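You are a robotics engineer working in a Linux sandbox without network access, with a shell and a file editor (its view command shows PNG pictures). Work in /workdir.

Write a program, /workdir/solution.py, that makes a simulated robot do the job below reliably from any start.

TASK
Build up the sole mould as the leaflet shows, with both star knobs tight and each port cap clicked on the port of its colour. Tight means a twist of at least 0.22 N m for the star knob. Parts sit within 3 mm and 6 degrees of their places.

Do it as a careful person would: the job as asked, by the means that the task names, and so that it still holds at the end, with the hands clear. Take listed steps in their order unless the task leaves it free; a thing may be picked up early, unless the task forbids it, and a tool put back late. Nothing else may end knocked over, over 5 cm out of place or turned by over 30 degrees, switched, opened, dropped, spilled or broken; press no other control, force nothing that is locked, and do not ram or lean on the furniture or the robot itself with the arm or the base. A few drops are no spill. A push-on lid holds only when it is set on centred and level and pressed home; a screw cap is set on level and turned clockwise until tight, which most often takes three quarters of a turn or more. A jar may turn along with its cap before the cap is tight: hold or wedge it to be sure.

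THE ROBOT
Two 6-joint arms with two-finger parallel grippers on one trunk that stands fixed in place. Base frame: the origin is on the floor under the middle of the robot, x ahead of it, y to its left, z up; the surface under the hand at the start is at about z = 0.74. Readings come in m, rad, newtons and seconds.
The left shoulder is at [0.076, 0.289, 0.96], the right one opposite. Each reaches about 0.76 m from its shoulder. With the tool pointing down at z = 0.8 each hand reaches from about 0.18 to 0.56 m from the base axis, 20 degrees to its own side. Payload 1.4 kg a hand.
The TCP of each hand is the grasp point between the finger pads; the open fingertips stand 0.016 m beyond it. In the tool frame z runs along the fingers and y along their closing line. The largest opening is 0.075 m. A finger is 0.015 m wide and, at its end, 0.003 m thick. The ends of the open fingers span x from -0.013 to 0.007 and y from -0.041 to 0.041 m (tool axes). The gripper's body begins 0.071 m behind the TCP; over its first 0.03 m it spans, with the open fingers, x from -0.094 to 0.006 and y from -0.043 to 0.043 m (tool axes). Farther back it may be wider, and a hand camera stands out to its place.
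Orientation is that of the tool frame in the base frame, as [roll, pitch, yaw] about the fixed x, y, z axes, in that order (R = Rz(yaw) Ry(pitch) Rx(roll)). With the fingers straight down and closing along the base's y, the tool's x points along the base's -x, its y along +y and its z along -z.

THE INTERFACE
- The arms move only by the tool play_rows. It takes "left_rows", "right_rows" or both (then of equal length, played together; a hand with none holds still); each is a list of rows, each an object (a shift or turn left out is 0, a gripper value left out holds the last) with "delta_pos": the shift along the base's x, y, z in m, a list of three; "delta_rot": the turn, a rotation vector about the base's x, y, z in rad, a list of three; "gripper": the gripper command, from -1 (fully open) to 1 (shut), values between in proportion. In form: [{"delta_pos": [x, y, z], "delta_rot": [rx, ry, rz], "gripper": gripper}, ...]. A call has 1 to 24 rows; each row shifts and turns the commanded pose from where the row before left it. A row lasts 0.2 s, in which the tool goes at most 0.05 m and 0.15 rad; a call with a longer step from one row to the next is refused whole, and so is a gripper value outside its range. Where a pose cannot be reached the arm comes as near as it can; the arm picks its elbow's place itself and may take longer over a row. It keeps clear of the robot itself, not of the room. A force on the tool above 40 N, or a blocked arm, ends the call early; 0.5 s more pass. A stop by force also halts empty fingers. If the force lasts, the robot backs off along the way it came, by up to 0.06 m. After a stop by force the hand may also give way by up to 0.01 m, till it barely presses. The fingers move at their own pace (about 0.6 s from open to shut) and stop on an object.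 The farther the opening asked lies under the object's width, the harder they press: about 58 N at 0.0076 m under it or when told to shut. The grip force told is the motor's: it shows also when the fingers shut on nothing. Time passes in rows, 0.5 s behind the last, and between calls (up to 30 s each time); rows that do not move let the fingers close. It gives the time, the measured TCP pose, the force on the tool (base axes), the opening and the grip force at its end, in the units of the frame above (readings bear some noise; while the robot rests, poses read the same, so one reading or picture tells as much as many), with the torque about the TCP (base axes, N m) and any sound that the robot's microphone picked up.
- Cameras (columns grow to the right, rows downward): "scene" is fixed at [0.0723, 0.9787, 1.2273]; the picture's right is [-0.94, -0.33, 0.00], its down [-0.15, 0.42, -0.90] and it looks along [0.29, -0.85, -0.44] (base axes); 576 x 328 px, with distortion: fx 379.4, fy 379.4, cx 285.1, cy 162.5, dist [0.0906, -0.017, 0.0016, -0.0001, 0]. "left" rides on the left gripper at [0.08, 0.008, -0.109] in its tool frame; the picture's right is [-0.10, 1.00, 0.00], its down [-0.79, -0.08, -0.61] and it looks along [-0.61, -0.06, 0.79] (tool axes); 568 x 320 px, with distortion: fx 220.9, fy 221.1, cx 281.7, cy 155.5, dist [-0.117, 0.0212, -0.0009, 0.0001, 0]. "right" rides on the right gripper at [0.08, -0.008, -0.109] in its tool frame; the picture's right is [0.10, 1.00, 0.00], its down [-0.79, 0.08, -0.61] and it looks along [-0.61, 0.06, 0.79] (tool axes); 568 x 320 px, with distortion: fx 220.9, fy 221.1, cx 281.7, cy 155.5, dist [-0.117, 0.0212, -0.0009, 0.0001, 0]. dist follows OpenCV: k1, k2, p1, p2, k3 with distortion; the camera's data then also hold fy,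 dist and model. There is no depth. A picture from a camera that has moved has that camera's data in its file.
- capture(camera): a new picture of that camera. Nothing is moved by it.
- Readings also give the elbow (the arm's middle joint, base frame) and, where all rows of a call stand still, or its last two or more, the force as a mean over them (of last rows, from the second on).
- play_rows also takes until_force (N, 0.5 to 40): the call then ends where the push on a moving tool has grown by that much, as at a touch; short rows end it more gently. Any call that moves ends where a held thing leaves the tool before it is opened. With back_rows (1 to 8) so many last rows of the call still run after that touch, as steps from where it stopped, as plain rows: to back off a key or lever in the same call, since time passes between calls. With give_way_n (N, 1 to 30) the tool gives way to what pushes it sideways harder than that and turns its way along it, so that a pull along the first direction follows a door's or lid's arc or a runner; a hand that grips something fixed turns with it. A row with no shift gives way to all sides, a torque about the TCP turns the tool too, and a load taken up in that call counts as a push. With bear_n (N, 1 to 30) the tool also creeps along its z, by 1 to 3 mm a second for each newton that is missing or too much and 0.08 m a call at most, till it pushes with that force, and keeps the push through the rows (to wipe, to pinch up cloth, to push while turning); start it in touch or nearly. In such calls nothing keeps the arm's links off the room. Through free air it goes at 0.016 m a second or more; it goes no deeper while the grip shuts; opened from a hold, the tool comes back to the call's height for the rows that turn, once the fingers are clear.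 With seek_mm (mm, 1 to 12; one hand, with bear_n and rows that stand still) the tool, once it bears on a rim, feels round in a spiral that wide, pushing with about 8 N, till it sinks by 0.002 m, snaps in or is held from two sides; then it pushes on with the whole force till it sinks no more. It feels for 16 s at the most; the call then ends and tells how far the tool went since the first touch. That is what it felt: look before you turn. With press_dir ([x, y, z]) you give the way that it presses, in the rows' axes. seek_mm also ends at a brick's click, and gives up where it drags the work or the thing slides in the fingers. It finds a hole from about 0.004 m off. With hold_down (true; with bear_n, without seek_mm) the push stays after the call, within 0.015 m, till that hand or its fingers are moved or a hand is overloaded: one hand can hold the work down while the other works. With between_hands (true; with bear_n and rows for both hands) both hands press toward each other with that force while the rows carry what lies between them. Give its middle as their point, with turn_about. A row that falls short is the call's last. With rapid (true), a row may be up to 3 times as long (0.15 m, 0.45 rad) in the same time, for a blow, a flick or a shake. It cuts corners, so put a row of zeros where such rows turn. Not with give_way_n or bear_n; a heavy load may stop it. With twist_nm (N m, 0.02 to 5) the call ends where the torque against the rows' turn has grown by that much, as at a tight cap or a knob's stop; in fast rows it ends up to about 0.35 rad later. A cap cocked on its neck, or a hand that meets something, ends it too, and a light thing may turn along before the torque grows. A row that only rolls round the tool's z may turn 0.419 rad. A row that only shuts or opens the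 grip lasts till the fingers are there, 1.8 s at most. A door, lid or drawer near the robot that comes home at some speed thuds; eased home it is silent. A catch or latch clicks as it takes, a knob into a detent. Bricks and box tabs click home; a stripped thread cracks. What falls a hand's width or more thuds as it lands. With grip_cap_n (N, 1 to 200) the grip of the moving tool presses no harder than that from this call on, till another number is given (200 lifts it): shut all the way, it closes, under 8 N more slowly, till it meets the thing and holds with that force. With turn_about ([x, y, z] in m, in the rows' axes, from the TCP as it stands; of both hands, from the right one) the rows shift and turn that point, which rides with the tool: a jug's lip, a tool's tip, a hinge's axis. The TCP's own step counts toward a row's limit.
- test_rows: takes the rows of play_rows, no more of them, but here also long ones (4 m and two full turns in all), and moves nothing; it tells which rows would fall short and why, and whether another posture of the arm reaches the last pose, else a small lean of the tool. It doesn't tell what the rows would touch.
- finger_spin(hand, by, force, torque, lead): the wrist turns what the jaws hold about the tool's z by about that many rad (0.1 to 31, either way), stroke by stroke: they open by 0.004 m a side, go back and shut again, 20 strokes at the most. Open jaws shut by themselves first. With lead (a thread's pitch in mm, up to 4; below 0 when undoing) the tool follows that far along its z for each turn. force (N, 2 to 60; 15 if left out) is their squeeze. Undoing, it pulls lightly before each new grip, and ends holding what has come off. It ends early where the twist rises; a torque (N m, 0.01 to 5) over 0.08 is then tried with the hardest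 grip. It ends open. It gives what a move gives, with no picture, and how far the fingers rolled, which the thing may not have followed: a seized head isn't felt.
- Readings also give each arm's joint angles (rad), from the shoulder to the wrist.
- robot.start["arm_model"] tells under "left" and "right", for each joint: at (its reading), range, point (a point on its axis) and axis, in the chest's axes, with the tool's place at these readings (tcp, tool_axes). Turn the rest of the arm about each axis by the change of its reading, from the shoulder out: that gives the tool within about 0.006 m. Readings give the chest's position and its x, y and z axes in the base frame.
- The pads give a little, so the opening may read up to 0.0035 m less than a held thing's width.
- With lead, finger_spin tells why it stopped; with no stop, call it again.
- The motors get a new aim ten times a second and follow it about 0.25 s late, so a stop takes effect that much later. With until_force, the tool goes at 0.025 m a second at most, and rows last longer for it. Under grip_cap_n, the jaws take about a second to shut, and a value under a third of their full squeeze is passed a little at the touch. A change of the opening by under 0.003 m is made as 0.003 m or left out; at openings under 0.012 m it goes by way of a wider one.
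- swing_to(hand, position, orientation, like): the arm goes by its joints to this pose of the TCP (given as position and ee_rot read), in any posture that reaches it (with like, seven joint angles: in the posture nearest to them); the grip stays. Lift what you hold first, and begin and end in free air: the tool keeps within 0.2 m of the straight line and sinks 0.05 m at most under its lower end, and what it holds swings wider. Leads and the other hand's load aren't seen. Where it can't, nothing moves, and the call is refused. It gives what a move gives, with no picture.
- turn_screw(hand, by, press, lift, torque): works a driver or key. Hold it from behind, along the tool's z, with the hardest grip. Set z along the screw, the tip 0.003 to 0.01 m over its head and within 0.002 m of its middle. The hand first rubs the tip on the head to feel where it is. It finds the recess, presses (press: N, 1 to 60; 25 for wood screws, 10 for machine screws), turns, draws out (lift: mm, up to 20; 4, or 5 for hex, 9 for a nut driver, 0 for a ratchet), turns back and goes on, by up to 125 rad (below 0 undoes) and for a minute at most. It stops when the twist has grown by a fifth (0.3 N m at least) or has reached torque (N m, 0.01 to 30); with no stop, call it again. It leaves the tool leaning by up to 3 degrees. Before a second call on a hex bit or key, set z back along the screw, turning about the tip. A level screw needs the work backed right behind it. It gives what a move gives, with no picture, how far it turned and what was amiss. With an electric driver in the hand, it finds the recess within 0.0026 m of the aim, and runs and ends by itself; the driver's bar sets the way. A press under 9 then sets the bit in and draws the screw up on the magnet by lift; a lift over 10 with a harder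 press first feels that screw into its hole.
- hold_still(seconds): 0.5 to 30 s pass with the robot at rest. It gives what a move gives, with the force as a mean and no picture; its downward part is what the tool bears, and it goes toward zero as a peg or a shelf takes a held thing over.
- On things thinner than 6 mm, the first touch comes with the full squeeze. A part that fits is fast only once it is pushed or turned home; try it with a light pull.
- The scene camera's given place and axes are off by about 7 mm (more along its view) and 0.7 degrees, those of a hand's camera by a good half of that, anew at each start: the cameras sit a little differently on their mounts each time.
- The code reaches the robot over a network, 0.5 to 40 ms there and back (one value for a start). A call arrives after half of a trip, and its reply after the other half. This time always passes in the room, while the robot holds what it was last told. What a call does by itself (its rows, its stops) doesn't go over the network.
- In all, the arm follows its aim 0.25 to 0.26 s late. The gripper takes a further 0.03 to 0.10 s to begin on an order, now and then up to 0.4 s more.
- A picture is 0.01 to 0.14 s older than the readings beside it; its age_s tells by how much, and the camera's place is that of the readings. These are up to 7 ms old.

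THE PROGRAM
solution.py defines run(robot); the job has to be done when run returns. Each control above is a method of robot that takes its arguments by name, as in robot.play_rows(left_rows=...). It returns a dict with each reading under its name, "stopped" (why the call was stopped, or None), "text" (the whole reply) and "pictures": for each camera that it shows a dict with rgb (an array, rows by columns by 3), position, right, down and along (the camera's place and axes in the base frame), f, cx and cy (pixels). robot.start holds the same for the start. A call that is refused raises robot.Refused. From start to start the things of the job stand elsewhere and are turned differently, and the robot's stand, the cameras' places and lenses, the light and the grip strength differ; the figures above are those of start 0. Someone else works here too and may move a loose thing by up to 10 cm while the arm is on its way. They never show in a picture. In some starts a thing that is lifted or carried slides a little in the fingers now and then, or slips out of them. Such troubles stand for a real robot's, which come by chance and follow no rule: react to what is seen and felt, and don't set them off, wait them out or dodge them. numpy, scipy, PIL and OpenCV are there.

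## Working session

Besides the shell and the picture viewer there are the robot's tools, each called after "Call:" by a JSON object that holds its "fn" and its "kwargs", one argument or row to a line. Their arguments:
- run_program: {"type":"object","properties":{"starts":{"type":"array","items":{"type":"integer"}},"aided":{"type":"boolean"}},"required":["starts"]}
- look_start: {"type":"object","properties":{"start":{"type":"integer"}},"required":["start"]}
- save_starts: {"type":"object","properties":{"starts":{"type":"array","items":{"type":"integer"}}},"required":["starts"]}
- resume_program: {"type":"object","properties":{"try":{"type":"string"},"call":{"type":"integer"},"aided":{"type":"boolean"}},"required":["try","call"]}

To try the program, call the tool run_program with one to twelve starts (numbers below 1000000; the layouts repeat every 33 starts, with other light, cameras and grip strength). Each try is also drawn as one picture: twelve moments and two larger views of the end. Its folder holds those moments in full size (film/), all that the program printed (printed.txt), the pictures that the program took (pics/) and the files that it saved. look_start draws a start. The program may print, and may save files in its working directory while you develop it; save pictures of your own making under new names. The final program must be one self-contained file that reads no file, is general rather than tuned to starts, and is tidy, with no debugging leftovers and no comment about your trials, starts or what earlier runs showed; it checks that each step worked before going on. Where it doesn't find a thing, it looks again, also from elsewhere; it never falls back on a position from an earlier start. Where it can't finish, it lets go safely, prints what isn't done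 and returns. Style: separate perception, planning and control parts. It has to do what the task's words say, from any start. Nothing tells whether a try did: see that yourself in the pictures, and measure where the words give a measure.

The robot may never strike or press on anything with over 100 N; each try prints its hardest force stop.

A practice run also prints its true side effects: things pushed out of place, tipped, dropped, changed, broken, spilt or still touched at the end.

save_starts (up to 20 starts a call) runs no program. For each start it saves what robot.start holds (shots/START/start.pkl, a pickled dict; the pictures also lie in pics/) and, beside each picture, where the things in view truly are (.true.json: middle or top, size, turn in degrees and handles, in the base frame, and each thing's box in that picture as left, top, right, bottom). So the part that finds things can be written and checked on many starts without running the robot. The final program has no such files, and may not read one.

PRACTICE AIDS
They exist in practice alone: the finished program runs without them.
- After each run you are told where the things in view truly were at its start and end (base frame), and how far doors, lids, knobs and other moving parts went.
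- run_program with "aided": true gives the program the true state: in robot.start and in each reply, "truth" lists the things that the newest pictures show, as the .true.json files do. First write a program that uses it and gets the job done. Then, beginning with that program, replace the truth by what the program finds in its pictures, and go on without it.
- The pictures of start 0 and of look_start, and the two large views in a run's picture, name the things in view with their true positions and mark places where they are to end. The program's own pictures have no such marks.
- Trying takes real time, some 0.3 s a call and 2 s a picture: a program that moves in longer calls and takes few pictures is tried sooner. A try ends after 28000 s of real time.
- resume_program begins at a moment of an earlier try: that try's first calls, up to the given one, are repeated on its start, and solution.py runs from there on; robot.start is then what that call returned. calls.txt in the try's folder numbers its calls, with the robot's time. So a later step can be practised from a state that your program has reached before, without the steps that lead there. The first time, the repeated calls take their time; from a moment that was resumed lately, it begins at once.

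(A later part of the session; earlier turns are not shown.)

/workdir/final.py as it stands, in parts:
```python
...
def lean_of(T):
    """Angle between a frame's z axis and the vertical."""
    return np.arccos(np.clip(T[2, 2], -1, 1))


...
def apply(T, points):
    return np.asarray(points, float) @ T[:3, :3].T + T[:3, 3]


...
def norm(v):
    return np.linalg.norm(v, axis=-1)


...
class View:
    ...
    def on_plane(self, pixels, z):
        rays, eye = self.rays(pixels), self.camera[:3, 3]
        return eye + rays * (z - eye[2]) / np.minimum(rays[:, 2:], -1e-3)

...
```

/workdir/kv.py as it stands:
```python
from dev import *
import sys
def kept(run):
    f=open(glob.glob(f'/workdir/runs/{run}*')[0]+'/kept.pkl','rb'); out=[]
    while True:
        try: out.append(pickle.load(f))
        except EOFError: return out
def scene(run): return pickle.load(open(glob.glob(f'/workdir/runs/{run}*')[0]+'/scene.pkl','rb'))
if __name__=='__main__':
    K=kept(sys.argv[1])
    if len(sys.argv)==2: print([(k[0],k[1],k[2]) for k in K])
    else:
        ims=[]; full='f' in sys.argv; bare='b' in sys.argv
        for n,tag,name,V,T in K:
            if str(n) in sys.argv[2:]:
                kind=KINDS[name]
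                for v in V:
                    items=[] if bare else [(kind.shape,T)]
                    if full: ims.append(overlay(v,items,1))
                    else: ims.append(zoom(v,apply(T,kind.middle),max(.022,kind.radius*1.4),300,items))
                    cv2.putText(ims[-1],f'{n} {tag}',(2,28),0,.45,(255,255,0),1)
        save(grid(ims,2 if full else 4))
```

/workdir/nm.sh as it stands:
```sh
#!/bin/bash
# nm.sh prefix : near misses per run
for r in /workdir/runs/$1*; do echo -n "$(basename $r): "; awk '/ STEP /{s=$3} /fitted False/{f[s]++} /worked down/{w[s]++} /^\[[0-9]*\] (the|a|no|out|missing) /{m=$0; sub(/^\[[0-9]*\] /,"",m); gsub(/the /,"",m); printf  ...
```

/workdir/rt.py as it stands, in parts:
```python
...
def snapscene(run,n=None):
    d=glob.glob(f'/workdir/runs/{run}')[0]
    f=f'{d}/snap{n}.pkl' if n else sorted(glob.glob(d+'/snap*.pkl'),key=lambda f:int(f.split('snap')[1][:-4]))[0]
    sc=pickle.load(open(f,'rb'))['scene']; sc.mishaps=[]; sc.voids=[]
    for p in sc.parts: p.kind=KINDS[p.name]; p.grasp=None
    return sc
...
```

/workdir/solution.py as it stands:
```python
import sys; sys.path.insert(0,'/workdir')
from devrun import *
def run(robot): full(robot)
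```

Call:
{"fn": "run_program", "kwargs": {
  "starts": [99,100,117,123,124,125,126,127,128,129,130,131],
  "aided": true
}}

```text
start 99: the program ran to its end; ended at 1880 s after 1518 calls; force stops 0; side effects: none; picture: runs/054_start99/film.png
truly, at the start (base frame, m): mould base middle [0.417, 0.159, 0.775], turned 19.0 degrees; outer side ring middle [0.284, 0.432, 0.76], turned -91.0 degrees; inner side ring middle [0.357, 0.485, 0.76], turned 86.0 degrees; core plate middle [0.474, 0.429, 0.774], turned -91.0 degrees; heel insert middle [0.256, -0.055, 0.754], turned -180.0 degrees; waist insert middle [0.312, -0.15, 0.754], turned -90.0 degrees; toe insert middle [0.314, -0.248, 0.754], turned -139.0 degrees; vent plug middle [0.351, -0.025, 0.755], turned 126.0 degrees; guide pin middle [0.515, -0.05, 0.777], turned -90.0 degrees; guide pin middle [0.515, -0.092, 0.777], turned -90.0 degrees; guide pin middle [0.515, -0.134, 0.777], turned -90.0 degrees; guide pin middle [0.515, -0.176, 0.777], turned -90.0 degrees; sprue bush middle [0.515, -0.235, 0.765], turned -90.0 degrees; clamp collar middle [0.385, -0.098, 0.752], turned -90.0 degrees; clamp collar middle [0.567, -0.186, 0.744], turned -56.0 degrees; star knob middle [0.435, -0.024, 0.76], turned 116.0 degrees
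truly, at the end (base frame, m): mould base middle [0.417, 0.159, 0.775], turned 19.0 degrees; inner side ring middle [0.408, 0.185, 0.774], turned 19.0 degrees; core plate middle [0.417, 0.159, 0.8], turned 19.0 degrees; guide pin middle [0.479, 0.225, 0.775], turned -37.0 degrees; guide pin middle [0.328, 0.172, 0.775], turned -37.0 degrees; guide pin middle [0.506, 0.146, 0.775], turned -15.0 degrees; sprue bush middle [0.464, 0.175, 0.797], turned -159.0 degrees; clamp collar middle [0.524, 0.196, 0.798], turned -49.0 degrees; clamp collar middle [0.31, 0.122, 0.798], turned -5.0 degrees; star knob middle [0.524, 0.196, 0.814], turned 142.0 degrees; star knob middle [0.31, 0.122, 0.814], turned 2.0 degrees; blue port cap middle [0.454, -0.247, 0.757], turned 162.0 degrees; mould plate board middle [0.394, 0.43, 0.75], turned -91.0 degrees; mould parts board middle [0.399, -0.15, 0.751], turned -90.0 degrees
STOP Lost('the red cap is not to be seen')
left 2

start 100: the program ran to its end; ended at 1983 s after 1555 calls; force stops 0; side effects: none; picture: runs/054_start100/film.png
truly, at the start (base frame, m): mould base middle [0.457, 0.255, 0.775], turned 89.0 degrees; outer side ring middle [0.393, 0.551, 0.76], turned -90.0 degrees; inner side ring middle [0.477, 0.551, 0.76], turned -90.0 degrees; core plate middle [0.583, 0.551, 0.774], turned -90.0 degrees; heel insert middle [0.354, 0.039, 0.754], turned 130.0 degrees; waist insert middle [0.382, -0.067, 0.754], turned 111.0 degrees; toe insert middle [0.381, -0.155, 0.754], turned -156.0 degrees; vent plug middle [0.47, 0.02, 0.755], turned -76.0 degrees; guide pin middle [0.615, 0.05, 0.777], turned -90.0 degrees; guide pin middle [0.615, 0.008, 0.777], turned -90.0 degrees; guide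 pin middle [0.615, -0.034, 0.777], turned -90.0 degrees; guide pin middle [0.615, -0.076, 0.777], turned -90.0 degrees; sprue bush middle [0.511, -0.12, 0.759], turned -20.0 degrees; clamp collar middle [0.429, 0.004, 0.752], turned 97.0 degrees; clamp collar middle [0.493, -0.075, 0.752], turned -79.0 degrees; star knob middle [0.429, 0.068, 0.76], turned -70.0 degrees
truly, at the end (base frame, m): mould base middle [0.457, 0.255, 0.775], turned 89.0 degrees; inner side ring middle [0.43, 0.255, 0.774], turned 89.0 degrees; core plate middle [0.457, 0.255, 0.8], turned 89.0 degrees; guide pin middle [0.417, 0.335, 0.775], turned 32.0 degrees; guide pin middle [0.501, 0.334, 0.775], turned -124.0 degrees; guide pin middle [0.414, 0.175, 0.775], turned -80.0 degrees; sprue bush middle [0.458, 0.305, 0.797], turned -171.0 degrees; clamp collar middle [0.459, 0.368, 0.798], turned -51.0 degrees; clamp collar middle [0.456, 0.142, 0.798], turned 8.0 degrees; star knob middle [0.459, 0.368, 0.814], turned -4.0 degrees; star knob middle [0.456, 0.142, 0.814], turned -72.0 degrees; red port cap middle [0.512, 0.136, 0.774], turned 115.0 degrees; blue port cap middle [0.515, 0.372, 0.774], turned -128.0 degrees; mould plate board middle [0.503, 0.551, 0.75], turned -90.0 degrees
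left 0

start 117: the program ran to its end; ended at 1882 s after 1470 calls; force stops 0; side effects: none; picture: runs/054_start117/film.png
truly, at the start (base frame, m): mould base middle [0.373, 0.103, 0.775], turned 86.0 degrees; outer side ring middle [0.292, 0.448, 0.76], turned -99.0 degrees; inner side ring middle [0.373, 0.46, 0.76], turned -101.0 degrees; core plate middle [0.479, 0.417, 0.774], turned -99.0 degrees; heel insert middle [0.293, -0.079, 0.754], turned -175.0 degrees; waist insert middle [0.362, -0.208, 0.754], turned 161.0 degrees; toe insert middle [0.443, -0.305, 0.754], turned -19.0 degrees; vent plug middle [0.349, -0.132, 0.755], turned 61.0 degrees; guide pin middle [0.515, -0.1, 0.777], turned -90.0 degrees; guide pin middle [0.515, -0.142, 0.777], turned -90.0 degrees; guide pin middle [0.515, -0.184, 0.777], turned -90.0 degrees; guide pin middle [0.515, -0.226, 0.777], turned -90.0 degrees; sprue bush middle [0.272, -0.221, 0.759], turned -114.0 degrees; clamp collar middle [0.385, -0.148, 0.752], turned -90.0 degrees; clamp collar middle [0.432, -0.231, 0.752], turned -161.0 degrees; star knob middle [0.444, -0.091, 0.76], turned 11.0 degrees
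truly, at the end (base frame, m): mould base middle [0.373, 0.103, 0.775], turned 86.0 degrees; inner side ring middle [0.345, 0.105, 0.774], turned 85.0 degrees; core plate middle [0.372, 0.104, 0.801], turned 86.0 degrees; guide pin middle [0.337, 0.186, 0.775], turned -60.0 degrees; guide pin middle [0.421, 0.18, 0.775], turned -128.0 degrees; guide pin middle [0.409, 0.02, 0.775], turned 142.0 degrees; sprue bush middle [0.377, 0.154, 0.797], turned -173.0 degrees; clamp collar middle [0.382, 0.216, 0.798], turned -26.0 degrees; clamp collar middle [0.364, -0.01, 0.798], turned 163.0 degrees; star knob middle [0.382, 0.216, 0.815], turned -113.0 degrees; star knob middle [0.364, -0.009, 0.814], turned -172.0 degrees; red port cap middle [0.42, -0.018, 0.774], turned -125.0 degrees; blue port cap middle [0.438, 0.217, 0.774], turned -62.0 degrees; mould plate board middle [0.4, 0.43, 0.75], turned -99.0 degrees; mould parts board middle [0.4, -0.2, 0.751], turned -90.0 degrees
left 0

start 123: the program ran to its end; ended at 1854 s after 1461 calls; force stops 0; side effects: none; picture: runs/054_start123/film.png
truly, at the start (base frame, m): mould base middle [0.431, 0.313, 0.775], turned 172.0 degrees; outer side ring middle [0.331, 0.634, 0.76], turned -87.0 degrees; inner side ring middle [0.427, 0.598, 0.76], turned -93.0 degrees; core plate middle [0.533, 0.592, 0.774], turned -93.0 degrees; heel insert middle [0.295, 0.061, 0.753], turned 89.0 degrees; waist insert middle [0.362, 0.0, 0.754], turned -90.0 degrees; toe insert middle [0.368, -0.099, 0.754], turned -17.0 degrees; vent plug middle [0.435, 0.105, 0.755], turned -90.0 degrees; guide pin middle [0.565, 0.1, 0.777], turned -90.0 degrees; guide pin middle [0.565, 0.058, 0.777], turned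 -90.0 degrees; guide pin middle [0.565, 0.016, 0.777], turned -90.0 degrees; guide pin middle [0.565, -0.026, 0.777], turned -90.0 degrees; sprue bush middle [0.608, -0.058, 0.751], turned 152.0 degrees; clamp collar middle [0.407, 0.153, 0.744], turned -40.0 degrees; clamp collar middle [0.484, -0.082, 0.752], turned 38.0 degrees; star knob middle [0.384, 0.074, 0.76], turned 155.0 degrees
truly, at the end (base frame, m): mould base middle [0.431, 0.313, 0.775], turned 172.0 degrees; outer side ring middle [0.435, 0.341, 0.774], turned 172.0 degrees; inner side ring middle [0.427, 0.286, 0.774], turned 172.0 degrees; core plate middle [0.431, 0.313, 0.8], turned 173.0 degrees; guide pin middle [0.357, 0.365, 0.775], turned -154.0 degrees; guide pin middle [0.516, 0.344, 0.775], turned -64.0 degrees; guide pin middle [0.346, 0.282, 0.775], turned -154.0 degrees; guide pin middle [0.505, 0.261, 0.775], turned -154.0 degrees; sprue bush middle [0.381, 0.32, 0.797], turned 122.0 degrees; clamp collar middle [0.319, 0.328, 0.798], turned -33.0 degrees; clamp collar middle [0.543, 0.298, 0.798], turned 147.0 degrees; star knob middle [0.319, 0.328, 0.814], turned -70.0 degrees; star knob middle [0.543, 0.298, 0.814], turned -20.0 degrees; red port cap middle [0.555, 0.353, 0.774], turned -54.0 degrees; blue port cap middle [0.321, 0.384, 0.774], turned -135.0 degrees; mould plate board middle [0.453, 0.596, 0.75], turned -93.0 degrees
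left 0

start 124: the program ran to its end; ended at 2697 s after 1941 calls; force stops 0; side effects: none; picture: runs/054_start124/film.png
truly, at the start (base frame, m): mould base middle [0.535, 0.1, 0.775], turned -90.0 degrees; outer side ring middle [0.388, 0.35, 0.76], turned -88.0 degrees; inner side ring middle [0.47, 0.429, 0.76], turned -93.0 degrees; core plate middle [0.58, 0.433, 0.774], turned 87.0 degrees; heel insert middle [0.417, -0.066, 0.753], turned -174.0 degrees; waist insert middle [0.393, -0.18, 0.754], turned -96.0 degrees; toe insert middle [0.415, -0.302, 0.754], turned 125.0 degrees; vent plug middle [0.485, -0.095, 0.755], turned -90.0 degrees; guide pin middle [0.615, -0.1, 0.777], turned -90.0 degrees; guide pin middle [0.615, -0.142, 0.777], turned -90.0 degrees; guide pin middle [0.615, -0.184, 0.777], turned -90.0 degrees; guide pin middle [0.615, -0.226, 0.777], turned -90.0 degrees; sprue bush middle [0.615, -0.285, 0.765], turned -90.0 degrees; clamp collar middle [0.485, -0.148, 0.752], turned -90.0 degrees; clamp collar middle [0.558, -0.278, 0.752], turned 39.0 degrees; star knob middle [0.539, -0.081, 0.76], turned 151.0 degrees
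truly, at the end (base frame, m): mould base middle [0.535, 0.1, 0.775], turned -90.0 degrees; outer side ring middle [0.507, 0.1, 0.774], turned -90.0 degrees; inner side ring middle [0.563, 0.1, 0.774], turned -90.0 degrees; core plate middle [0.534, 0.1, 0.8], turned -90.0 degrees; guide pin middle [0.493, 0.18, 0.775], turned -34.0 degrees; guide pin middle [0.493, 0.02, 0.775], turned -79.0 degrees; guide pin middle [0.577, 0.02, 0.775], turned -11.0 degrees; sprue bush middle [0.535, 0.05, 0.797], turned -90.0 degrees; clamp collar middle [0.535, 0.213, 0.798], turned 23.0 degrees; clamp collar middle [0.535, -0.013, 0.798], turned -157.0 degrees; star knob middle [0.535, 0.213, 0.814], turned -41.0 degrees; star knob middle [0.535, -0.013, 0.814], turned -118.0 degrees; red port cap middle [0.479, 0.218, 0.774], turned 149.0 degrees; blue port cap middle [0.479, -0.018, 0.774], turned 148.0 degrees; mould plate board middle [0.497, 0.428, 0.75], turned -93.0 degrees; mould parts board middle [0.499, -0.2, 0.751], turned -90.0 degrees
left 0

start 125: the program ran to its end; ended at 1613 s after 1358 calls; force stops 0; side effects: md sprue on the floor; picture: runs/054_start125/film.png
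truly, at the start (base frame, m): mould base middle [0.437, 0.218, 0.775], turned -165.0 degrees; outer side ring middle [0.305, 0.534, 0.76], turned 86.0 degrees; inner side ring middle [0.432, 0.521, 0.76], turned -91.0 degrees; core plate middle [0.539, 0.518, 0.774], turned -91.0 degrees; heel insert middle [0.358, -0.029, 0.754], turned -28.0 degrees; waist insert middle [0.362, -0.1, 0.754], turned -90.0 degrees; toe insert middle [0.362, -0.183, 0.754], turned -90.0 degrees; vent plug middle [0.415, 0.01, 0.755], turned -158.0 degrees; guide pin middle [0.565, 0.0, 0.777], turned -90.0 degrees; guide pin middle [0.565, -0.042, 0.777], turned -90.0 degrees; guide pin middle [0.565, -0.084, 0.777], turned -90.0 degrees; guide pin middle [0.565, -0.126, 0.777], turned -90.0 degrees; sprue bush middle [0.649, -0.135, 0.751], turned 16.0 degrees; clamp collar middle [0.447, -0.082, 0.752], turned 124.0 degrees; clamp collar middle [0.43, -0.183, 0.752], turned 94.0 degrees; star knob middle [0.486, 0.053, 0.757], turned -3.0 degrees
truly, at the end (base frame, m): mould base middle [0.437, 0.218, 0.775], turned -165.0 degrees; outer side ring middle [0.429, 0.245, 0.774], turned -165.0 degrees; inner side ring middle [0.444, 0.191, 0.774], turned -165.0 degrees; core plate middle [0.436, 0.218, 0.8], turned -165.0 degrees; guide pin middle [0.348, 0.238, 0.775], turned -152.0 degrees; clamp collar middle [0.327, 0.188, 0.798], turned 132.0 degrees; star knob middle [0.348, 0.003, 0.765], turned 119.0 degrees; star knob middle [0.497, -0.084, 0.76], turned -90.0 degrees; red port cap middle [0.508, -0.131, 0.757], turned 56.0 degrees; blue port cap middle [0.462, -0.128, 0.757], turned 55.0 degrees; mould plate board middle [0.459, 0.52, 0.75], turned -91.0 degrees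; mould parts board middle [0.449, -0.1, 0.751], turned -90.0 degrees
STOP Lost('the knob is not to be seen')
left 4

start 126: the program ran to its end; ended at 2012 s after 1553 calls; force stops 0; side effects: none; picture: runs/054_start126/film.png
truly, at the start (base frame, m): mould base middle [0.485, 0.1, 0.775], turned -90.0 degrees; outer side ring middle [0.337, 0.397, 0.76], turned -83.0 degrees; inner side ring middle [0.42, 0.406, 0.76], turned -83.0 degrees; core plate middle [0.525, 0.418, 0.774], turned -83.0 degrees; heel insert middle [0.309, -0.087, 0.754], turned 11.0 degrees; waist insert middle [0.364, -0.178, 0.754], turned 78.0 degrees; toe insert middle [0.362, -0.283, 0.754], turned -90.0 degrees; vent plug middle [0.431, -0.056, 0.747], turned 80.0 degrees; guide pin middle [0.565, -0.1, 0.777], turned -90.0 degrees; guide pin middle [0.565, -0.142, 0.777], turned -90.0 degrees; guide pin middle [0.565, -0.184, 0.777], turned -90.0 degrees; guide pin middle [0.565, -0.226, 0.777], turned -90.0 degrees; sprue bush middle [0.594, -0.305, 0.759], turned 46.0 degrees; clamp collar middle [0.435, -0.121, 0.752], turned -156.0 degrees; clamp collar middle [0.514, -0.22, 0.752], turned 10.0 degrees; star knob middle [0.498, -0.11, 0.76], turned -90.0 degrees
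truly, at the end (base frame, m): mould base middle [0.485, 0.1, 0.775], turned -90.0 degrees; outer side ring middle [0.457, 0.1, 0.774], turned -90.0 degrees; inner side ring middle [0.512, 0.1, 0.774], turned -90.0 degrees; core plate middle [0.485, 0.1, 0.8], turned -90.0 degrees; guide pin middle [0.443, 0.18, 0.775], turned -124.0 degrees; guide pin middle [0.527, 0.02, 0.775], turned -79.0 degrees; guide pin middle [0.443, 0.02, 0.775], turned 169.0 degrees; sprue bush middle [0.485, 0.05, 0.797], turned 106.0 degrees; clamp collar middle [0.485, 0.213, 0.798], turned -117.0 degrees; clamp collar middle [0.485, -0.013, 0.798], turned 46.0 degrees; star knob middle [0.485, 0.213, 0.814], turned -112.0 degrees; star knob middle [0.485, -0.013, 0.814], turned 175.0 degrees; red port cap middle [0.429, 0.218, 0.774], turned 89.0 degrees; blue port cap middle [0.429, -0.018, 0.774], turned -85.0 degrees; mould plate board middle [0.446, 0.409, 0.75], turned -83.0 degrees; mould parts board middle [0.45, -0.2, 0.751], turned -90.0 degrees
left 0

start 127: the program ran to its end; ended at 2174 s after 1759 calls; force stops 0; side effects: none; picture: runs/054_start127/film.png
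truly, at the start (base frame, m): mould base middle [0.462, 0.253, 0.775], turned -165.0 degrees; outer side ring middle [0.348, 0.58, 0.76], turned -82.0 degrees; inner side ring middle [0.43, 0.593, 0.76], turned -82.0 degrees; core plate middle [0.535, 0.608, 0.774], turned -82.0 degrees; heel insert middle [0.341, 0.018, 0.754], turned 67.0 degrees; waist insert middle [0.362, -0.05, 0.754], turned -90.0 degrees; toe insert middle [0.362, -0.133, 0.754], turned -90.0 degrees; vent plug middle [0.396, 0.104, 0.747], turned -90.0 degrees; guide pin middle [0.565, 0.05, 0.777], turned -90.0 degrees; guide pin middle [0.565, 0.008, 0.777], turned -90.0 degrees; guide pin middle [0.565, -0.034, 0.777], turned -90.0 degrees; guide pin middle [0.565, -0.076, 0.777], turned -90.0 degrees; sprue bush middle [0.527, -0.139, 0.759], turned -13.0 degrees; clamp collar middle [0.435, -0.011, 0.752], turned -10.0 degrees; clamp collar middle [0.518, -0.094, 0.752], turned -159.0 degrees; star knob middle [0.48, 0.071, 0.76], turned -127.0 degrees
truly, at the end (base frame, m): mould base middle [0.461, 0.253, 0.775], turned -165.0 degrees; outer side ring middle [0.454, 0.28, 0.774], turned -165.0 degrees; inner side ring middle [0.469, 0.226, 0.774], turned -165.0 degrees; core plate middle [0.461, 0.254, 0.801], turned -165.0 degrees; guide pin middle [0.528, 0.315, 0.775], turned -131.0 degrees; guide pin middle [0.373, 0.273, 0.775], turned -131.0 degrees; guide pin middle [0.395, 0.192, 0.775], turned -108.0 degrees; sprue bush middle [0.413, 0.241, 0.797], turned -57.0 degrees; clamp collar middle [0.571, 0.282, 0.798], turned 28.0 degrees; clamp collar middle [0.353, 0.223, 0.798], turned 143.0 degrees; star knob middle [0.571, 0.283, 0.814], turned -134.0 degrees; star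 knob middle [0.352, 0.224, 0.815], turned 148.0 degrees; red port cap middle [0.561, 0.338, 0.774], turned -147.0 degrees; blue port cap middle [0.333, 0.276, 0.774], turned 122.0 degrees; mould plate board middle [0.456, 0.596, 0.75], turned -82.0 degrees
left 0

start 128: the program ran to its end; ended at 1879 s after 1421 calls; force stops 0; side effects: none; picture: runs/054_start128/film.png
truly, at the start (base frame, m): mould base middle [0.331, 0.153, 0.775], turned 38.0 degrees; outer side ring middle [0.235, 0.465, 0.76], turned -89.0 degrees; inner side ring middle [0.318, 0.467, 0.76], turned -89.0 degrees; core plate middle [0.424, 0.469, 0.774], turned -89.0 degrees; heel insert middle [0.27, -0.038, 0.754], turned 145.0 degrees; waist insert middle [0.237, -0.143, 0.754], turned -36.0 degrees; toe insert middle [0.262, -0.233, 0.754], turned -90.0 degrees; vent plug middle [0.344, -0.141, 0.755], turned 31.0 degrees; guide pin middle [0.465, -0.05, 0.777], turned -90.0 degrees; guide pin middle [0.465, -0.092, 0.777], turned -90.0 degrees; guide pin middle [0.465, -0.134, 0.777], turned -90.0 degrees; guide pin middle [0.465, -0.176, 0.777], turned -90.0 degrees; sprue bush middle [0.339, -0.196, 0.759], turned 109.0 degrees; clamp collar middle [0.35, -0.016, 0.75], turned 64.0 degrees; clamp collar middle [0.421, -0.237, 0.752], turned -111.0 degrees; star knob middle [0.398, -0.06, 0.76], turned -90.0 degrees
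truly, at the end (base frame, m): mould base middle [0.331, 0.153, 0.775], turned 38.0 degrees; inner side ring middle [0.314, 0.175, 0.774], turned 38.0 degrees; core plate middle [0.331, 0.153, 0.8], turned 38.0 degrees; guide pin middle [0.368, 0.236, 0.775], turned 117.0 degrees; guide pin middle [0.42, 0.17, 0.775], turned 117.0 degrees; guide pin middle [0.242, 0.137, 0.775], turned 140.0 degrees; guide pin middle [0.295, 0.071, 0.775], turned -18.0 degrees; sprue bush middle [0.37, 0.184, 0.797], turned -33.0 degrees; clamp collar middle [0.42, 0.223, 0.798], turned -163.0 degrees; clamp collar middle [0.243, 0.083, 0.798], turned -46.0 degrees; star knob middle [0.42, 0.223, 0.814], turned 85.0 degrees; star knob middle [0.243, 0.083, 0.814], turned 144.0 degrees; red port cap middle [0.274, 0.036, 0.774], turned -4.0 degrees; blue port cap middle [0.459, 0.182, 0.774], turned -117.0 degrees; mould plate board middle [0.345, 0.467, 0.75], turned -89.0 degrees; mould parts board middle [0.35, -0.149, 0.751], turned -90.0 degrees
left 0

start 129: the program ran to its end; ended at 2051 s after 1645 calls; force stops 0; side effects: none; picture: runs/054_start129/film.png
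truly, at the start (base frame, m): mould base middle [0.477, 0.181, 0.775], turned 159.0 degrees; outer side ring middle [0.396, 0.479, 0.76], turned -91.0 degrees; inner side ring middle [0.479, 0.478, 0.76], turned -91.0 degrees; core plate middle [0.586, 0.475, 0.774], turned -91.0 degrees; heel insert middle [0.353, 0.003, 0.754], turned 74.0 degrees; waist insert middle [0.397, -0.102, 0.754], turned -89.0 degrees; toe insert middle [0.399, -0.185, 0.754], turned -89.0 degrees; vent plug middle [0.429, -0.016, 0.755], turned 86.0 degrees; guide pin middle [0.598, 0.002, 0.777], turned -89.0 degrees; guide pin middle [0.599, -0.04, 0.777], turned -89.0 degrees; guide pin middle [0.6, -0.082, 0.777], turned -89.0 degrees; guide pin middle [0.601, -0.124, 0.777], turned -89.0 degrees; sprue bush middle [0.489, -0.175, 0.759], turned 172.0 degrees; clamp collar middle [0.469, -0.049, 0.752], turned -89.0 degrees; clamp collar middle [0.47, -0.105, 0.752], turned -89.0 degrees; star knob middle [0.531, -0.009, 0.76], turned -89.0 degrees
truly, at the end (base frame, m): mould base middle [0.477, 0.181, 0.775], turned 159.0 degrees; outer side ring middle [0.487, 0.207, 0.774], turned 159.0 degrees; inner side ring middle [0.466, 0.155, 0.774], turned 159.0 degrees; core plate middle [0.477, 0.181, 0.8], turned 158.0 degrees; guide pin middle [0.418, 0.25, 0.775], turned -143.0 degrees; guide pin middle [0.567, 0.191, 0.775], turned -145.0 degrees; guide pin middle [0.387, 0.171, 0.775], turned -55.0 degrees; guide pin middle [0.536, 0.113, 0.775], turned -55.0 degrees; sprue bush middle [0.431, 0.2, 0.797], turned 128.0 degrees; clamp collar middle [0.371, 0.222, 0.798], turned 77.0 degrees; clamp collar middle [0.582, 0.14, 0.798], turned -67.0 degrees; star knob middle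 [0.371, 0.222, 0.814], turned -7.0 degrees; star knob middle [0.582, 0.14, 0.814], turned -84.0 degrees; red port cap middle [0.607, 0.191, 0.774], turned -125.0 degrees; blue port cap middle [0.387, 0.276, 0.774], turned 138.0 degrees; mould plate board middle [0.506, 0.477, 0.75], turned -91.0 degrees
left 0

start 130: the program ran to its end; ended at 2451 s after 2027 calls; force stops 1, the hardest at 40 N; side effects: none; picture: runs/054_start130/film.png
truly, at the start (base frame, m): mould base middle [0.51, 0.329, 0.775], turned 170.0 degrees; outer side ring middle [0.368, 0.662, 0.76], turned -101.0 degrees; inner side ring middle [0.478, 0.6, 0.76], turned -93.0 degrees; core plate middle [0.584, 0.594, 0.774], turned -93.0 degrees; heel insert middle [0.34, 0.092, 0.752], turned 9.0 degrees; waist insert middle [0.412, 0.0, 0.754], turned -90.0 degrees; toe insert middle [0.387, -0.082, 0.754], turned -120.0 degrees; vent plug middle [0.463, 0.022, 0.755], turned 76.0 degrees; guide pin middle [0.615, 0.1, 0.777], turned -90.0 degrees; guide pin middle [0.615, 0.058, 0.777], turned -90.0 degrees; guide pin middle [0.615, 0.016, 0.777], turned -90.0 degrees; guide pin middle [0.615, -0.026, 0.777], turned -90.0 degrees; sprue bush middle [0.562, 0.01, 0.759], turned 156.0 degrees; clamp collar middle [0.468, 0.066, 0.752], turned -144.0 degrees; clamp collar middle [0.665, -0.025, 0.744], turned -98.0 degrees; star knob middle [0.538, 0.084, 0.76], turned 167.0 degrees
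truly, at the end (base frame, m): mould base middle [0.51, 0.329, 0.775], turned 170.0 degrees; outer side ring middle [0.515, 0.356, 0.774], turned 170.0 degrees; inner side ring middle [0.504, 0.302, 0.774], turned 170.0 degrees; core plate middle [0.509, 0.329, 0.8], turned 170.0 degrees; guide pin middle [0.439, 0.385, 0.775], turned -134.0 degrees; guide pin middle [0.424, 0.302, 0.775], turned -157.0 degrees; guide pin middle [0.581, 0.274, 0.775], turned -134.0 degrees; sprue bush middle [0.46, 0.337, 0.797], turned 26.0 degrees; clamp collar middle [0.399, 0.35, 0.798], turned 53.0 degrees; clamp collar middle [0.621, 0.309, 0.798], turned 146.0 degrees; star knob middle [0.621, 0.309, 0.814], turned -145.0 degrees; star knob middle [0.399, 0.349, 0.814], turned 146.0 degrees; red port cap middle [0.636, 0.363, 0.774], turned 22.0 degrees; blue port cap middle [0.404, 0.405, 0.774], turned -158.0 degrees; mould plate board middle [0.504, 0.599, 0.75], turned -93.0 degrees
left 0

start 131: the program ran to its end; ended at 1858 s after 1472 calls; force stops 0; side effects: none; picture: runs/054_start131/film.png
truly, at the start (base frame, m): mould base middle [0.424, 0.156, 0.775], turned -95.0 degrees; outer side ring middle [0.251, 0.289, 0.758], turned 76.0 degrees; inner side ring middle [0.293, 0.5, 0.76], turned -42.0 degrees; core plate middle [0.48, 0.455, 0.774], turned -90.0 degrees; heel insert middle [0.312, -0.067, 0.754], turned -90.0 degrees; waist insert middle [0.304, -0.25, 0.754], turned 8.0 degrees; toe insert middle [0.384, -0.248, 0.754], turned 5.0 degrees; vent plug middle [0.395, -0.009, 0.747], turned -15.0 degrees; guide pin middle [0.515, -0.05, 0.777], turned -90.0 degrees; guide pin middle [0.515, -0.092, 0.777], turned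 -90.0 degrees; guide pin middle [0.515, -0.134, 0.777], turned -90.0 degrees; guide pin middle [0.515, -0.176, 0.777], turned -90.0 degrees; sprue bush middle [0.448, -0.181, 0.759], turned 105.0 degrees; clamp collar middle [0.394, -0.055, 0.752], turned 96.0 degrees; clamp collar middle [0.406, -0.179, 0.752], turned 89.0 degrees; star knob middle [0.448, -0.06, 0.76], turned -90.0 degrees
truly, at the end (base frame, m): mould base middle [0.424, 0.156, 0.775], turned -95.0 degrees; outer side ring middle [0.396, 0.159, 0.774], turned -95.0 degrees; core plate middle [0.424, 0.156, 0.8], turned -96.0 degrees; guide pin middle [0.375, 0.08, 0.775], turned 163.0 degrees; guide pin middle [0.458, 0.072, 0.775], turned -129.0 degrees; sprue bush middle [0.419, 0.106, 0.797], turned 87.0 degrees; clamp collar middle [0.414, 0.043, 0.798], turned -132.0 degrees; star knob middle [0.414, 0.044, 0.814], turned -120.0 degrees; red port cap middle [0.379, 0.279, 0.774], turned -95.0 degrees; blue port cap middle [0.357, 0.044, 0.774], turned 149.0 degrees; mould plate board middle [0.4, 0.455, 0.75], turned -90.0 degrees; mould parts board middle [0.399, -0.15, 0.751], turned -90.0 degrees
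left 0
```

```bash
cd /workdir; cp final.py solution.py; ./nm.sh 054 2>&1 | cut -c1-200 | head -70
```

```text
054_start100: f1=6 f7=3 | [] real 2904 cpu 113 MB 209
054_start117: 1:part has slipped out.; 10:part has slipped out.; 11:part has slipped out.; 17:tight; f11=4 | [] real 2770 cpu 127 MB 216
054_start123: 12:collar is no longer there.; f5=5 | [] real 2862 cpu 113 MB 208
054_start124: 9:inner ring does not go in.; 10:out of reach for left arm.; f9=7 f11=2 w9=13 | [] real 4133 cpu 141 MB 211
054_start125: | ['knob', 'knob', 'red cap', 'blue cap'] real 1803 cpu 199 MB 219
054_start126: f2=2 f4=2 | [] real 2865 cpu 127 MB 198
054_start127: :missing inner ring; 13:collar does not go in.; 16:tight; f2=2 f3=3 f13=13 | [] real 3164 cpu 143 MB 204
054_start128: 0:gone sprue; f5=2 f11=3 | [] real 2876 cpu 114 MB 219
054_start129: 17:tight; 17:fingers missed blue cap.; f3=2 f4=2 | [] real 3042 cpu 154 MB 218
054_start130: 7:pin is no longer there.; f2=2 f12=3 | [] real 3498 cpu 173 MB 215
054_start131: 13:collar is no longer there.; f2=6 f11=2 | [] real 2669 cpu 113 MB 212
054_start99: 2:gone red; 11:fingers missed sprue.; | ['red cap', 'blue cap'] real 2991 cpu 123 MB 223
```

```bash
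cd /workdir && grep -v "lower\|true-est" runs/054_start99/log.txt | cut -c1-160 | (head -22; echo ...; grep -A25 "STEP 16")
```

```text
[102]   inspect red cap ['0.85', '0.75'] paint 0.98 ends 0.5 lean 90 [0.  0.1 0.2]
[105]   inspect red cap ['0.88', '0.72'] paint 0.99 ends 1.0 lean 90 [-0.1 -0.   0.3]
[105] red cap right tight False cost 9.4 tilt 30 touch [ 0.  0. 11.]
[108]   before 0.70 paint 0.97 [-0.1  0.3 -0.1  0.   0.   0.2]
[113]   at grasp [ 0.2 -0.5 -0.6 -0.1 -0.1 -0. ]
[114]   width 0.0166 0.0177
[118]   in hand 1  0.33 p0.97 e0.0 [-0.2 -0.  -0.   0.2  0.  -1.3] base None
[123]   in hand 1  0.35 p0.93 e0.0 [ 0.4  0.   0.2 -0.  -0.1  0.1] base [-1.9  0.3 -1.1]
[129] snap
[129] STEP 0 heel t 158.8
[137]   inspect heel ['0.90', '0.90'] paint 0.91 ends 0.0 lean 0 [ 0.3 -0.   0.1]
[137] heel left tight False cost 4.3 tilt 0 touch [ 0.  0. 13.]
[142]   before 0.92 paint 0.94 [-0.1 -0.1  0.   0.   0.   0.3]
[147]   at grasp [ 0.4 -0.5  0.7 -0.2 -0.1  0.1]
[148]   width 0.0461 0.0465
[151]   in hand 1  0.99 p0.86 e0.0 [-0.2  0.3 -0.1 -0.4 -0.4 -0.5] base None
[154]   in hand 1  0.99 p0.72 e0.0 [ 0.1  0.  -0.1 -0.1  0.1 -0.1] base None
[167]   inspect heel ['0.96', '0.99'] paint 0.85 ends 0.0 lean 0 [ 1.3  0.9 -0.2]
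[167] heel left tight False cost 0.7 tilt 0 touch [ 0.  0. 13.]
[172]   before 0.91 paint 0.95 [-0.6 -0.3  0.  -0.   0.  -0.1]
[176]   at grasp [ 0.4  0.2  0.8 -0.2  0.1  0.1]
[177]   width 0.0452 0.0445
...
[1278] STEP 16 red cap t 1652.7
[1302]   inspect red cap ['0.23'] paint 0.36 ends 1.1 lean 90 [-9.1 -3.7 16.8]
[1516] Traceback (most recent call last):
  File "/workdir/devrun.py", line 69, in full
    try: stage()
         ~~~~~^^
  File "/workdir/sol.py", line 2649, in build
    self.install(*done[name][-1])
    ~~~~~~~~~~~~^^^^^^^^^^^^^^^^^
  File "/workdir/devrun.py", line 50, in install
    Job.install(s,part,step); s.truly(step.kind)
    ~~~~~~~~~~~^^^^^^^^^^^^^
  File "/workdir/sol.py", line 2571, in install
    self.locate(part, step)
    ~~~~~~~~~~~^^^^^^^^^^^^
  File "/workdir/sol.py", line 2290, in locate
    raise Lost(f'the {part.name} is not to be seen')
sol.Lost: the red cap is not to be seen

[1518] END ['red cap', 'blue cap'] real 2991 cpu 123 MB 223
```

```bash
cd /workdir && grep -v "true-est" runs/054_start99/log.txt | cut -c1-160 | sed -n '8,14p'; grep -B6 -A3 "gone red" runs/054_start99/log.txt | cut -c1-160; python kv.py 054_start99 105 108 118 123 137 167 1302
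```

```text
[123]   in hand 1  0.35 p0.93 e0.0 [ 0.4  0.   0.2 -0.  -0.1  0.1] base [-1.9  0.3 -1.1]
[125]     lower 0 N [-0.1 -0.4  1.6  0.1  0.   0.1] -0.8
[126]     lower 0 N [-0.4  0.1  1.2  0.3  0.   0.1] -4.7
[129] snap
[129] STEP 0 heel t 158.8
[137]   inspect heel ['0.90', '0.90'] paint 0.91 ends 0.0 lean 0 [ 0.3 -0.   0.1]
[137] heel left tight False cost 4.3 tilt 0 touch [ 0.  0. 13.]
[280]     lower 0 N [ 6.   4.  11.6  1.  -0.7 -0.1] 2.1
[281]     lower 0 N [ 4.4  2.2  0.5  0.9 -0.2 -0.1] 2.6
[282]     lower 0 N [ 4.3  2.4  0.1  1.1 -0.1 -0. ] -1.5
[292]   inspect toe ['0.83', '0.84'] paint 0.77 ends 0.0 lean 0 [-1.9  0.7 -0.1]
[297]   inspect toe ['0.82', '0.82'] paint 0.80 ends 0.0 lean 0 [-2.1  0.7 -0.1]
[300]   inspect toe ['0.86', '0.86'] paint 0.85 ends 0.0 lean 0 [-2.   0.7 -0.2]
[300]   gone red cap
[300] toe left tight False cost 0.7 tilt 0 touch [ 0.  0. 13.]
[304]   before 0.86 paint 0.87 [-0.2 -0.2  0.1 -0.  -0.  -0.1]
[308]   at grasp [ 0.4  0.3 -0.5 -0.2 -0.1 -0.2]
```

View /workdir/runs/054_start99/film.png

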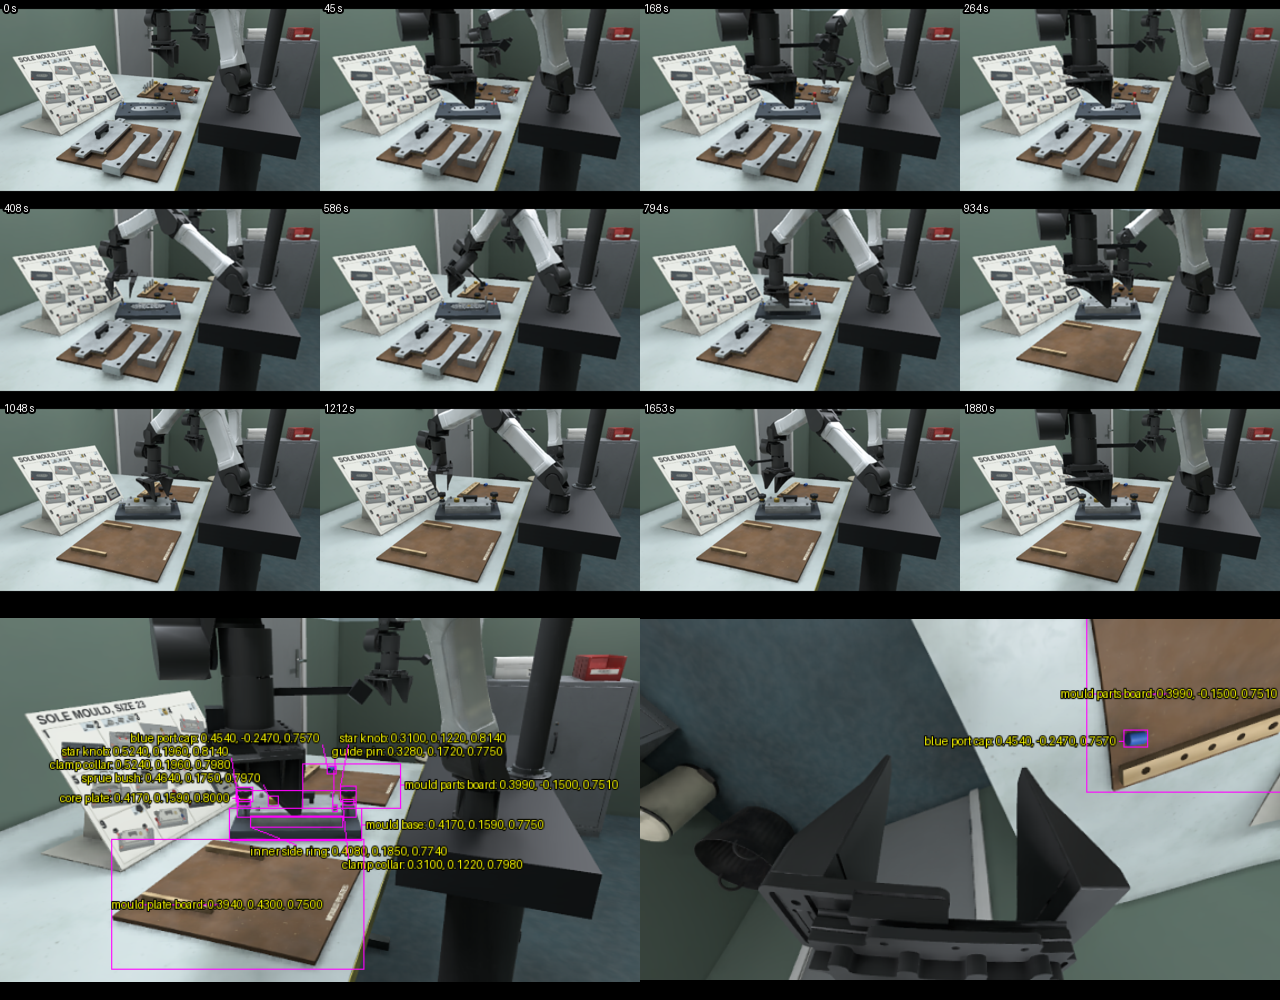

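```bash
cd /workdir && cat > a9.py <<'E'
from rt import *
run='054_start99'; K=kept(run); sc=snapscene(run,129); p=sc.parts[16]; print(p.spot, lean_of(p.pose)/DEG)
B=sc.base
seen=[]
for n,tag,name,V,T in K:
    for v in V or []:
        r,g,b=np.moveaxis(v.rgb.astype(float),2,0)
        m=(r>1.9*g)&(r>1.6*b)&(r>50)
        _,_,st,mid=cv2.connectedComponentsWithStats(m.astype(np.uint8))
        for c,a in zip(mid[1:],st[1:,4]):
            if a>25:
                x=v.on_plane([c],.755)[0]
                if .1<x[0]<.9 and abs(x[1])<.9 and norm((x-apply(B,(-.118,-.056,0)))[:2])>.03: seen.append((n,tag,(x[:2]*1e3).round().astype(int).tolist(),int(a)))
last=None
for s in seen:
    if last is None or norm(np.subtract(s[2],last))>15: print(s)
    last=s[2]
print(seen[-1])
E
python a9.py | head -40
```

```text
[ 0.3 -0.1  0.8] 0.0
(96, 'survey', [256, -168], 194)
(96, 'survey', [736, 233], 48)
(96, 'survey', [256, -168], 165)
(96, 'survey', [736, 254], 79)
(96, 'survey', [750, 224], 50)
(96, 'survey', [255, -163], 363)
(96, 'survey', [739, 341], 27)
(96, 'survey', [254, -164], 280)
(123, 'hand', [370, 39], 856)
(137, 'inspect', [353, -55], 771)
(172, 'before', [102, 86], 265)
(181, 'hand', [350, -63], 1031)
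(181, 'hand', [106, 96], 299)
(181, 'hand', [106, 62], 129)
(185, 'hand', [351, -61], 1111)
(203, 'seated', [122, 283], 2616)
(213, 'inspect', [346, -73], 107)
(213, 'inspect', [356, -53], 339)
(218, 'before', [279, -73], 160)
(254, 'seated', [129, 283], 2003)
(266, 'before', [284, -50], 342)
(292, 'inspect', [112, 46], 133)
(300, 'inspect', [128, 122], 3812)
(304, 'before', [109, 92], 786)
(338, 'seated', [752, 227], 420)
(338, 'seated', [671, 216], 68)
(379, 'seated', [144, 296], 2449)
(424, 'seated', [728, 254], 33)
(433, 'inspect', [125, 28], 158)
(449, 'hand', [656, 141], 34)
(508, 'hand', [679, 148], 28)
(527, 'seated', [664, 144], 26)
(536, 'inspect', [133, 167], 2156)
(588, 'inspect', [897, 204], 89)
(646, 'seated', [118, 322], 1499)
(694, 'seated', [626, 128], 78)
(694, 'seated', [140, 278], 2297)
(702, 'inspect', [670, 226], 40)
(702, 'inspect', [736, 248], 172)
```

View /workdir/v/a.png

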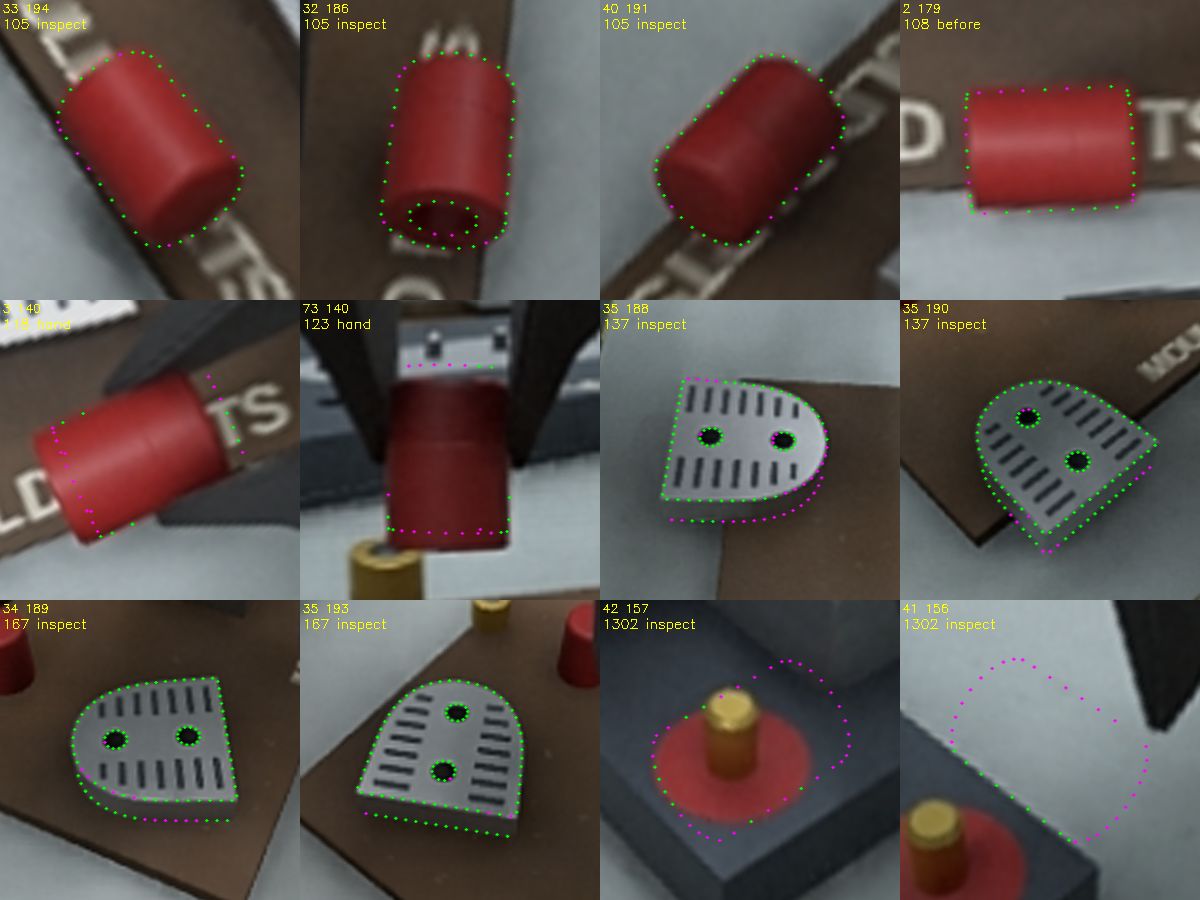

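```bash
cd /workdir && awk -F'[][]' '$2>=203 && $2<=300' runs/054_start99/log.txt | cut -c1-150 | grep -v "lower"; awk '$1>=210 && $1<=292' runs/054_start99/texts.txt | grep -i "heard\|stop" | cut -c1-260; python kv.py 054_start99 213 218 262 266 272 276 f b
```

```text
[203]   on seat 2 0.95 paint 0.92 ends 0.0 height -0.6
[204]   TRUE heel [-51.2  -1.4   6. ] z [ 0. 12.] tilt 0 yaw 0.0
[204] snap
[204] STEP 1 waist t 249.1
[213]   inspect waist ['0.86', '0.86'] paint 0.83 ends 0.0 lean 0 [-0.2  0.1  0.4]
[213] waist left tight False cost 1.8 tilt 15 touch [ 0.  0. 13.]
[218]   before 0.90 paint 0.90 [ 0.2  0.4  0.2 -0.3  0.  -0. ]
[223]   at grasp [0.6 0.6 1.1 0.1 0.1 0.1]
[224]   width 0.0526 0.052000000000000005
[228]   in hand 1  0.99 p0.67 e0.0 [ 0.5  0.  -0.1  0.2 -0.1  0.5] base None
[228]       true-est (tool axes) [0.  0.4 0.3] tilt 2 est 1.5
[231]   in hand 1  0.87 p0.66 e0.0 [ 0.1  0.  -0.2 -0.  -0.1  0. ] base [0.3 0.2 0.1]
[231]       true-est (tool axes) [ 0.9 -0.  -0.3] tilt 2 est 2.1
[234]   in hand 1  0.88 p0.63 e0.0 [ 0.1  0.  -0.2  0.1  0.3 -0.1] base [ 0.   0.1 -0.2]
[234]       true-est (tool axes) [ 0.4 -0.2 -0.3] tilt 0 est 0.4
[238]   over seat [ 0.3 -0.9  3.3  0.1 -0.  -0.1]
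[243]   fitted True -0.4
[254]   on seat 2 0.97 paint 0.81 ends 0.0 height -0.4
[255]   TRUE waist [-3.2  0.   6. ] z [ 0. 12.] tilt 0 yaw 0.0
[255] snap
[255] STEP 2 toe t 306.8
[263]   inspect toe ['0.85', '0.84'] paint 0.83 ends 0.0 lean 0 [0.1 0.3 0.6]
[263] toe right tight False cost 4.2 tilt 0 touch [ 0.  0. 11.]
[266]   before 0.94 paint 0.81 [ 0.1  0.1 -0.3 -0.2  0.1  0.1]
[271]   at grasp [ 0.3  0.1 -0.4 -0.   0.   0. ]
[272]   width 0.0572 0.057
[275]   in hand 1  0.89 p0.76 e0.0 [ 0.3 -0.2 -0.2 -0.3  0.2 -0.3] base [ 0.2  0.1 -0.1]
[275]       true-est (tool axes) [-2.3 -0.7  0.2] tilt 0 est 0.9
[278]   in hand 1  0.91 p0.68 e0.0 [ 0.  -0.  -0.2 -0.1  0.   0.2] base [-0.3 -0.1  0.1]
[278]       true-est (tool axes) [-1.1 -0.5  0.2] tilt 1 est 0.4
[292]   inspect toe ['0.83', '0.84'] paint 0.77 ends 0.0 lean 0 [-1.9  0.7 -0.1]
[297]   inspect toe ['0.82', '0.82'] paint 0.80 ends 0.0 lean 0 [-2.1  0.7 -0.1]
[300]   inspect toe ['0.86', '0.86'] paint 0.85 ends 0.0 lean 0 [-2.   0.7 -0.2]
[300]   gone red cap
[300] toe left tight False cost 0.7 tilt 0 touch [ 0.  0. 13.]
281 play_rows [('right_rows', 4)] None F[0.2, -0.7, 6.4] M[0.21, -0.02, -0.03] w0.0571 q[0.742, 0.702, 0.0, 1.768, 0.663, 1.529, 0.169] | heard: thud
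```

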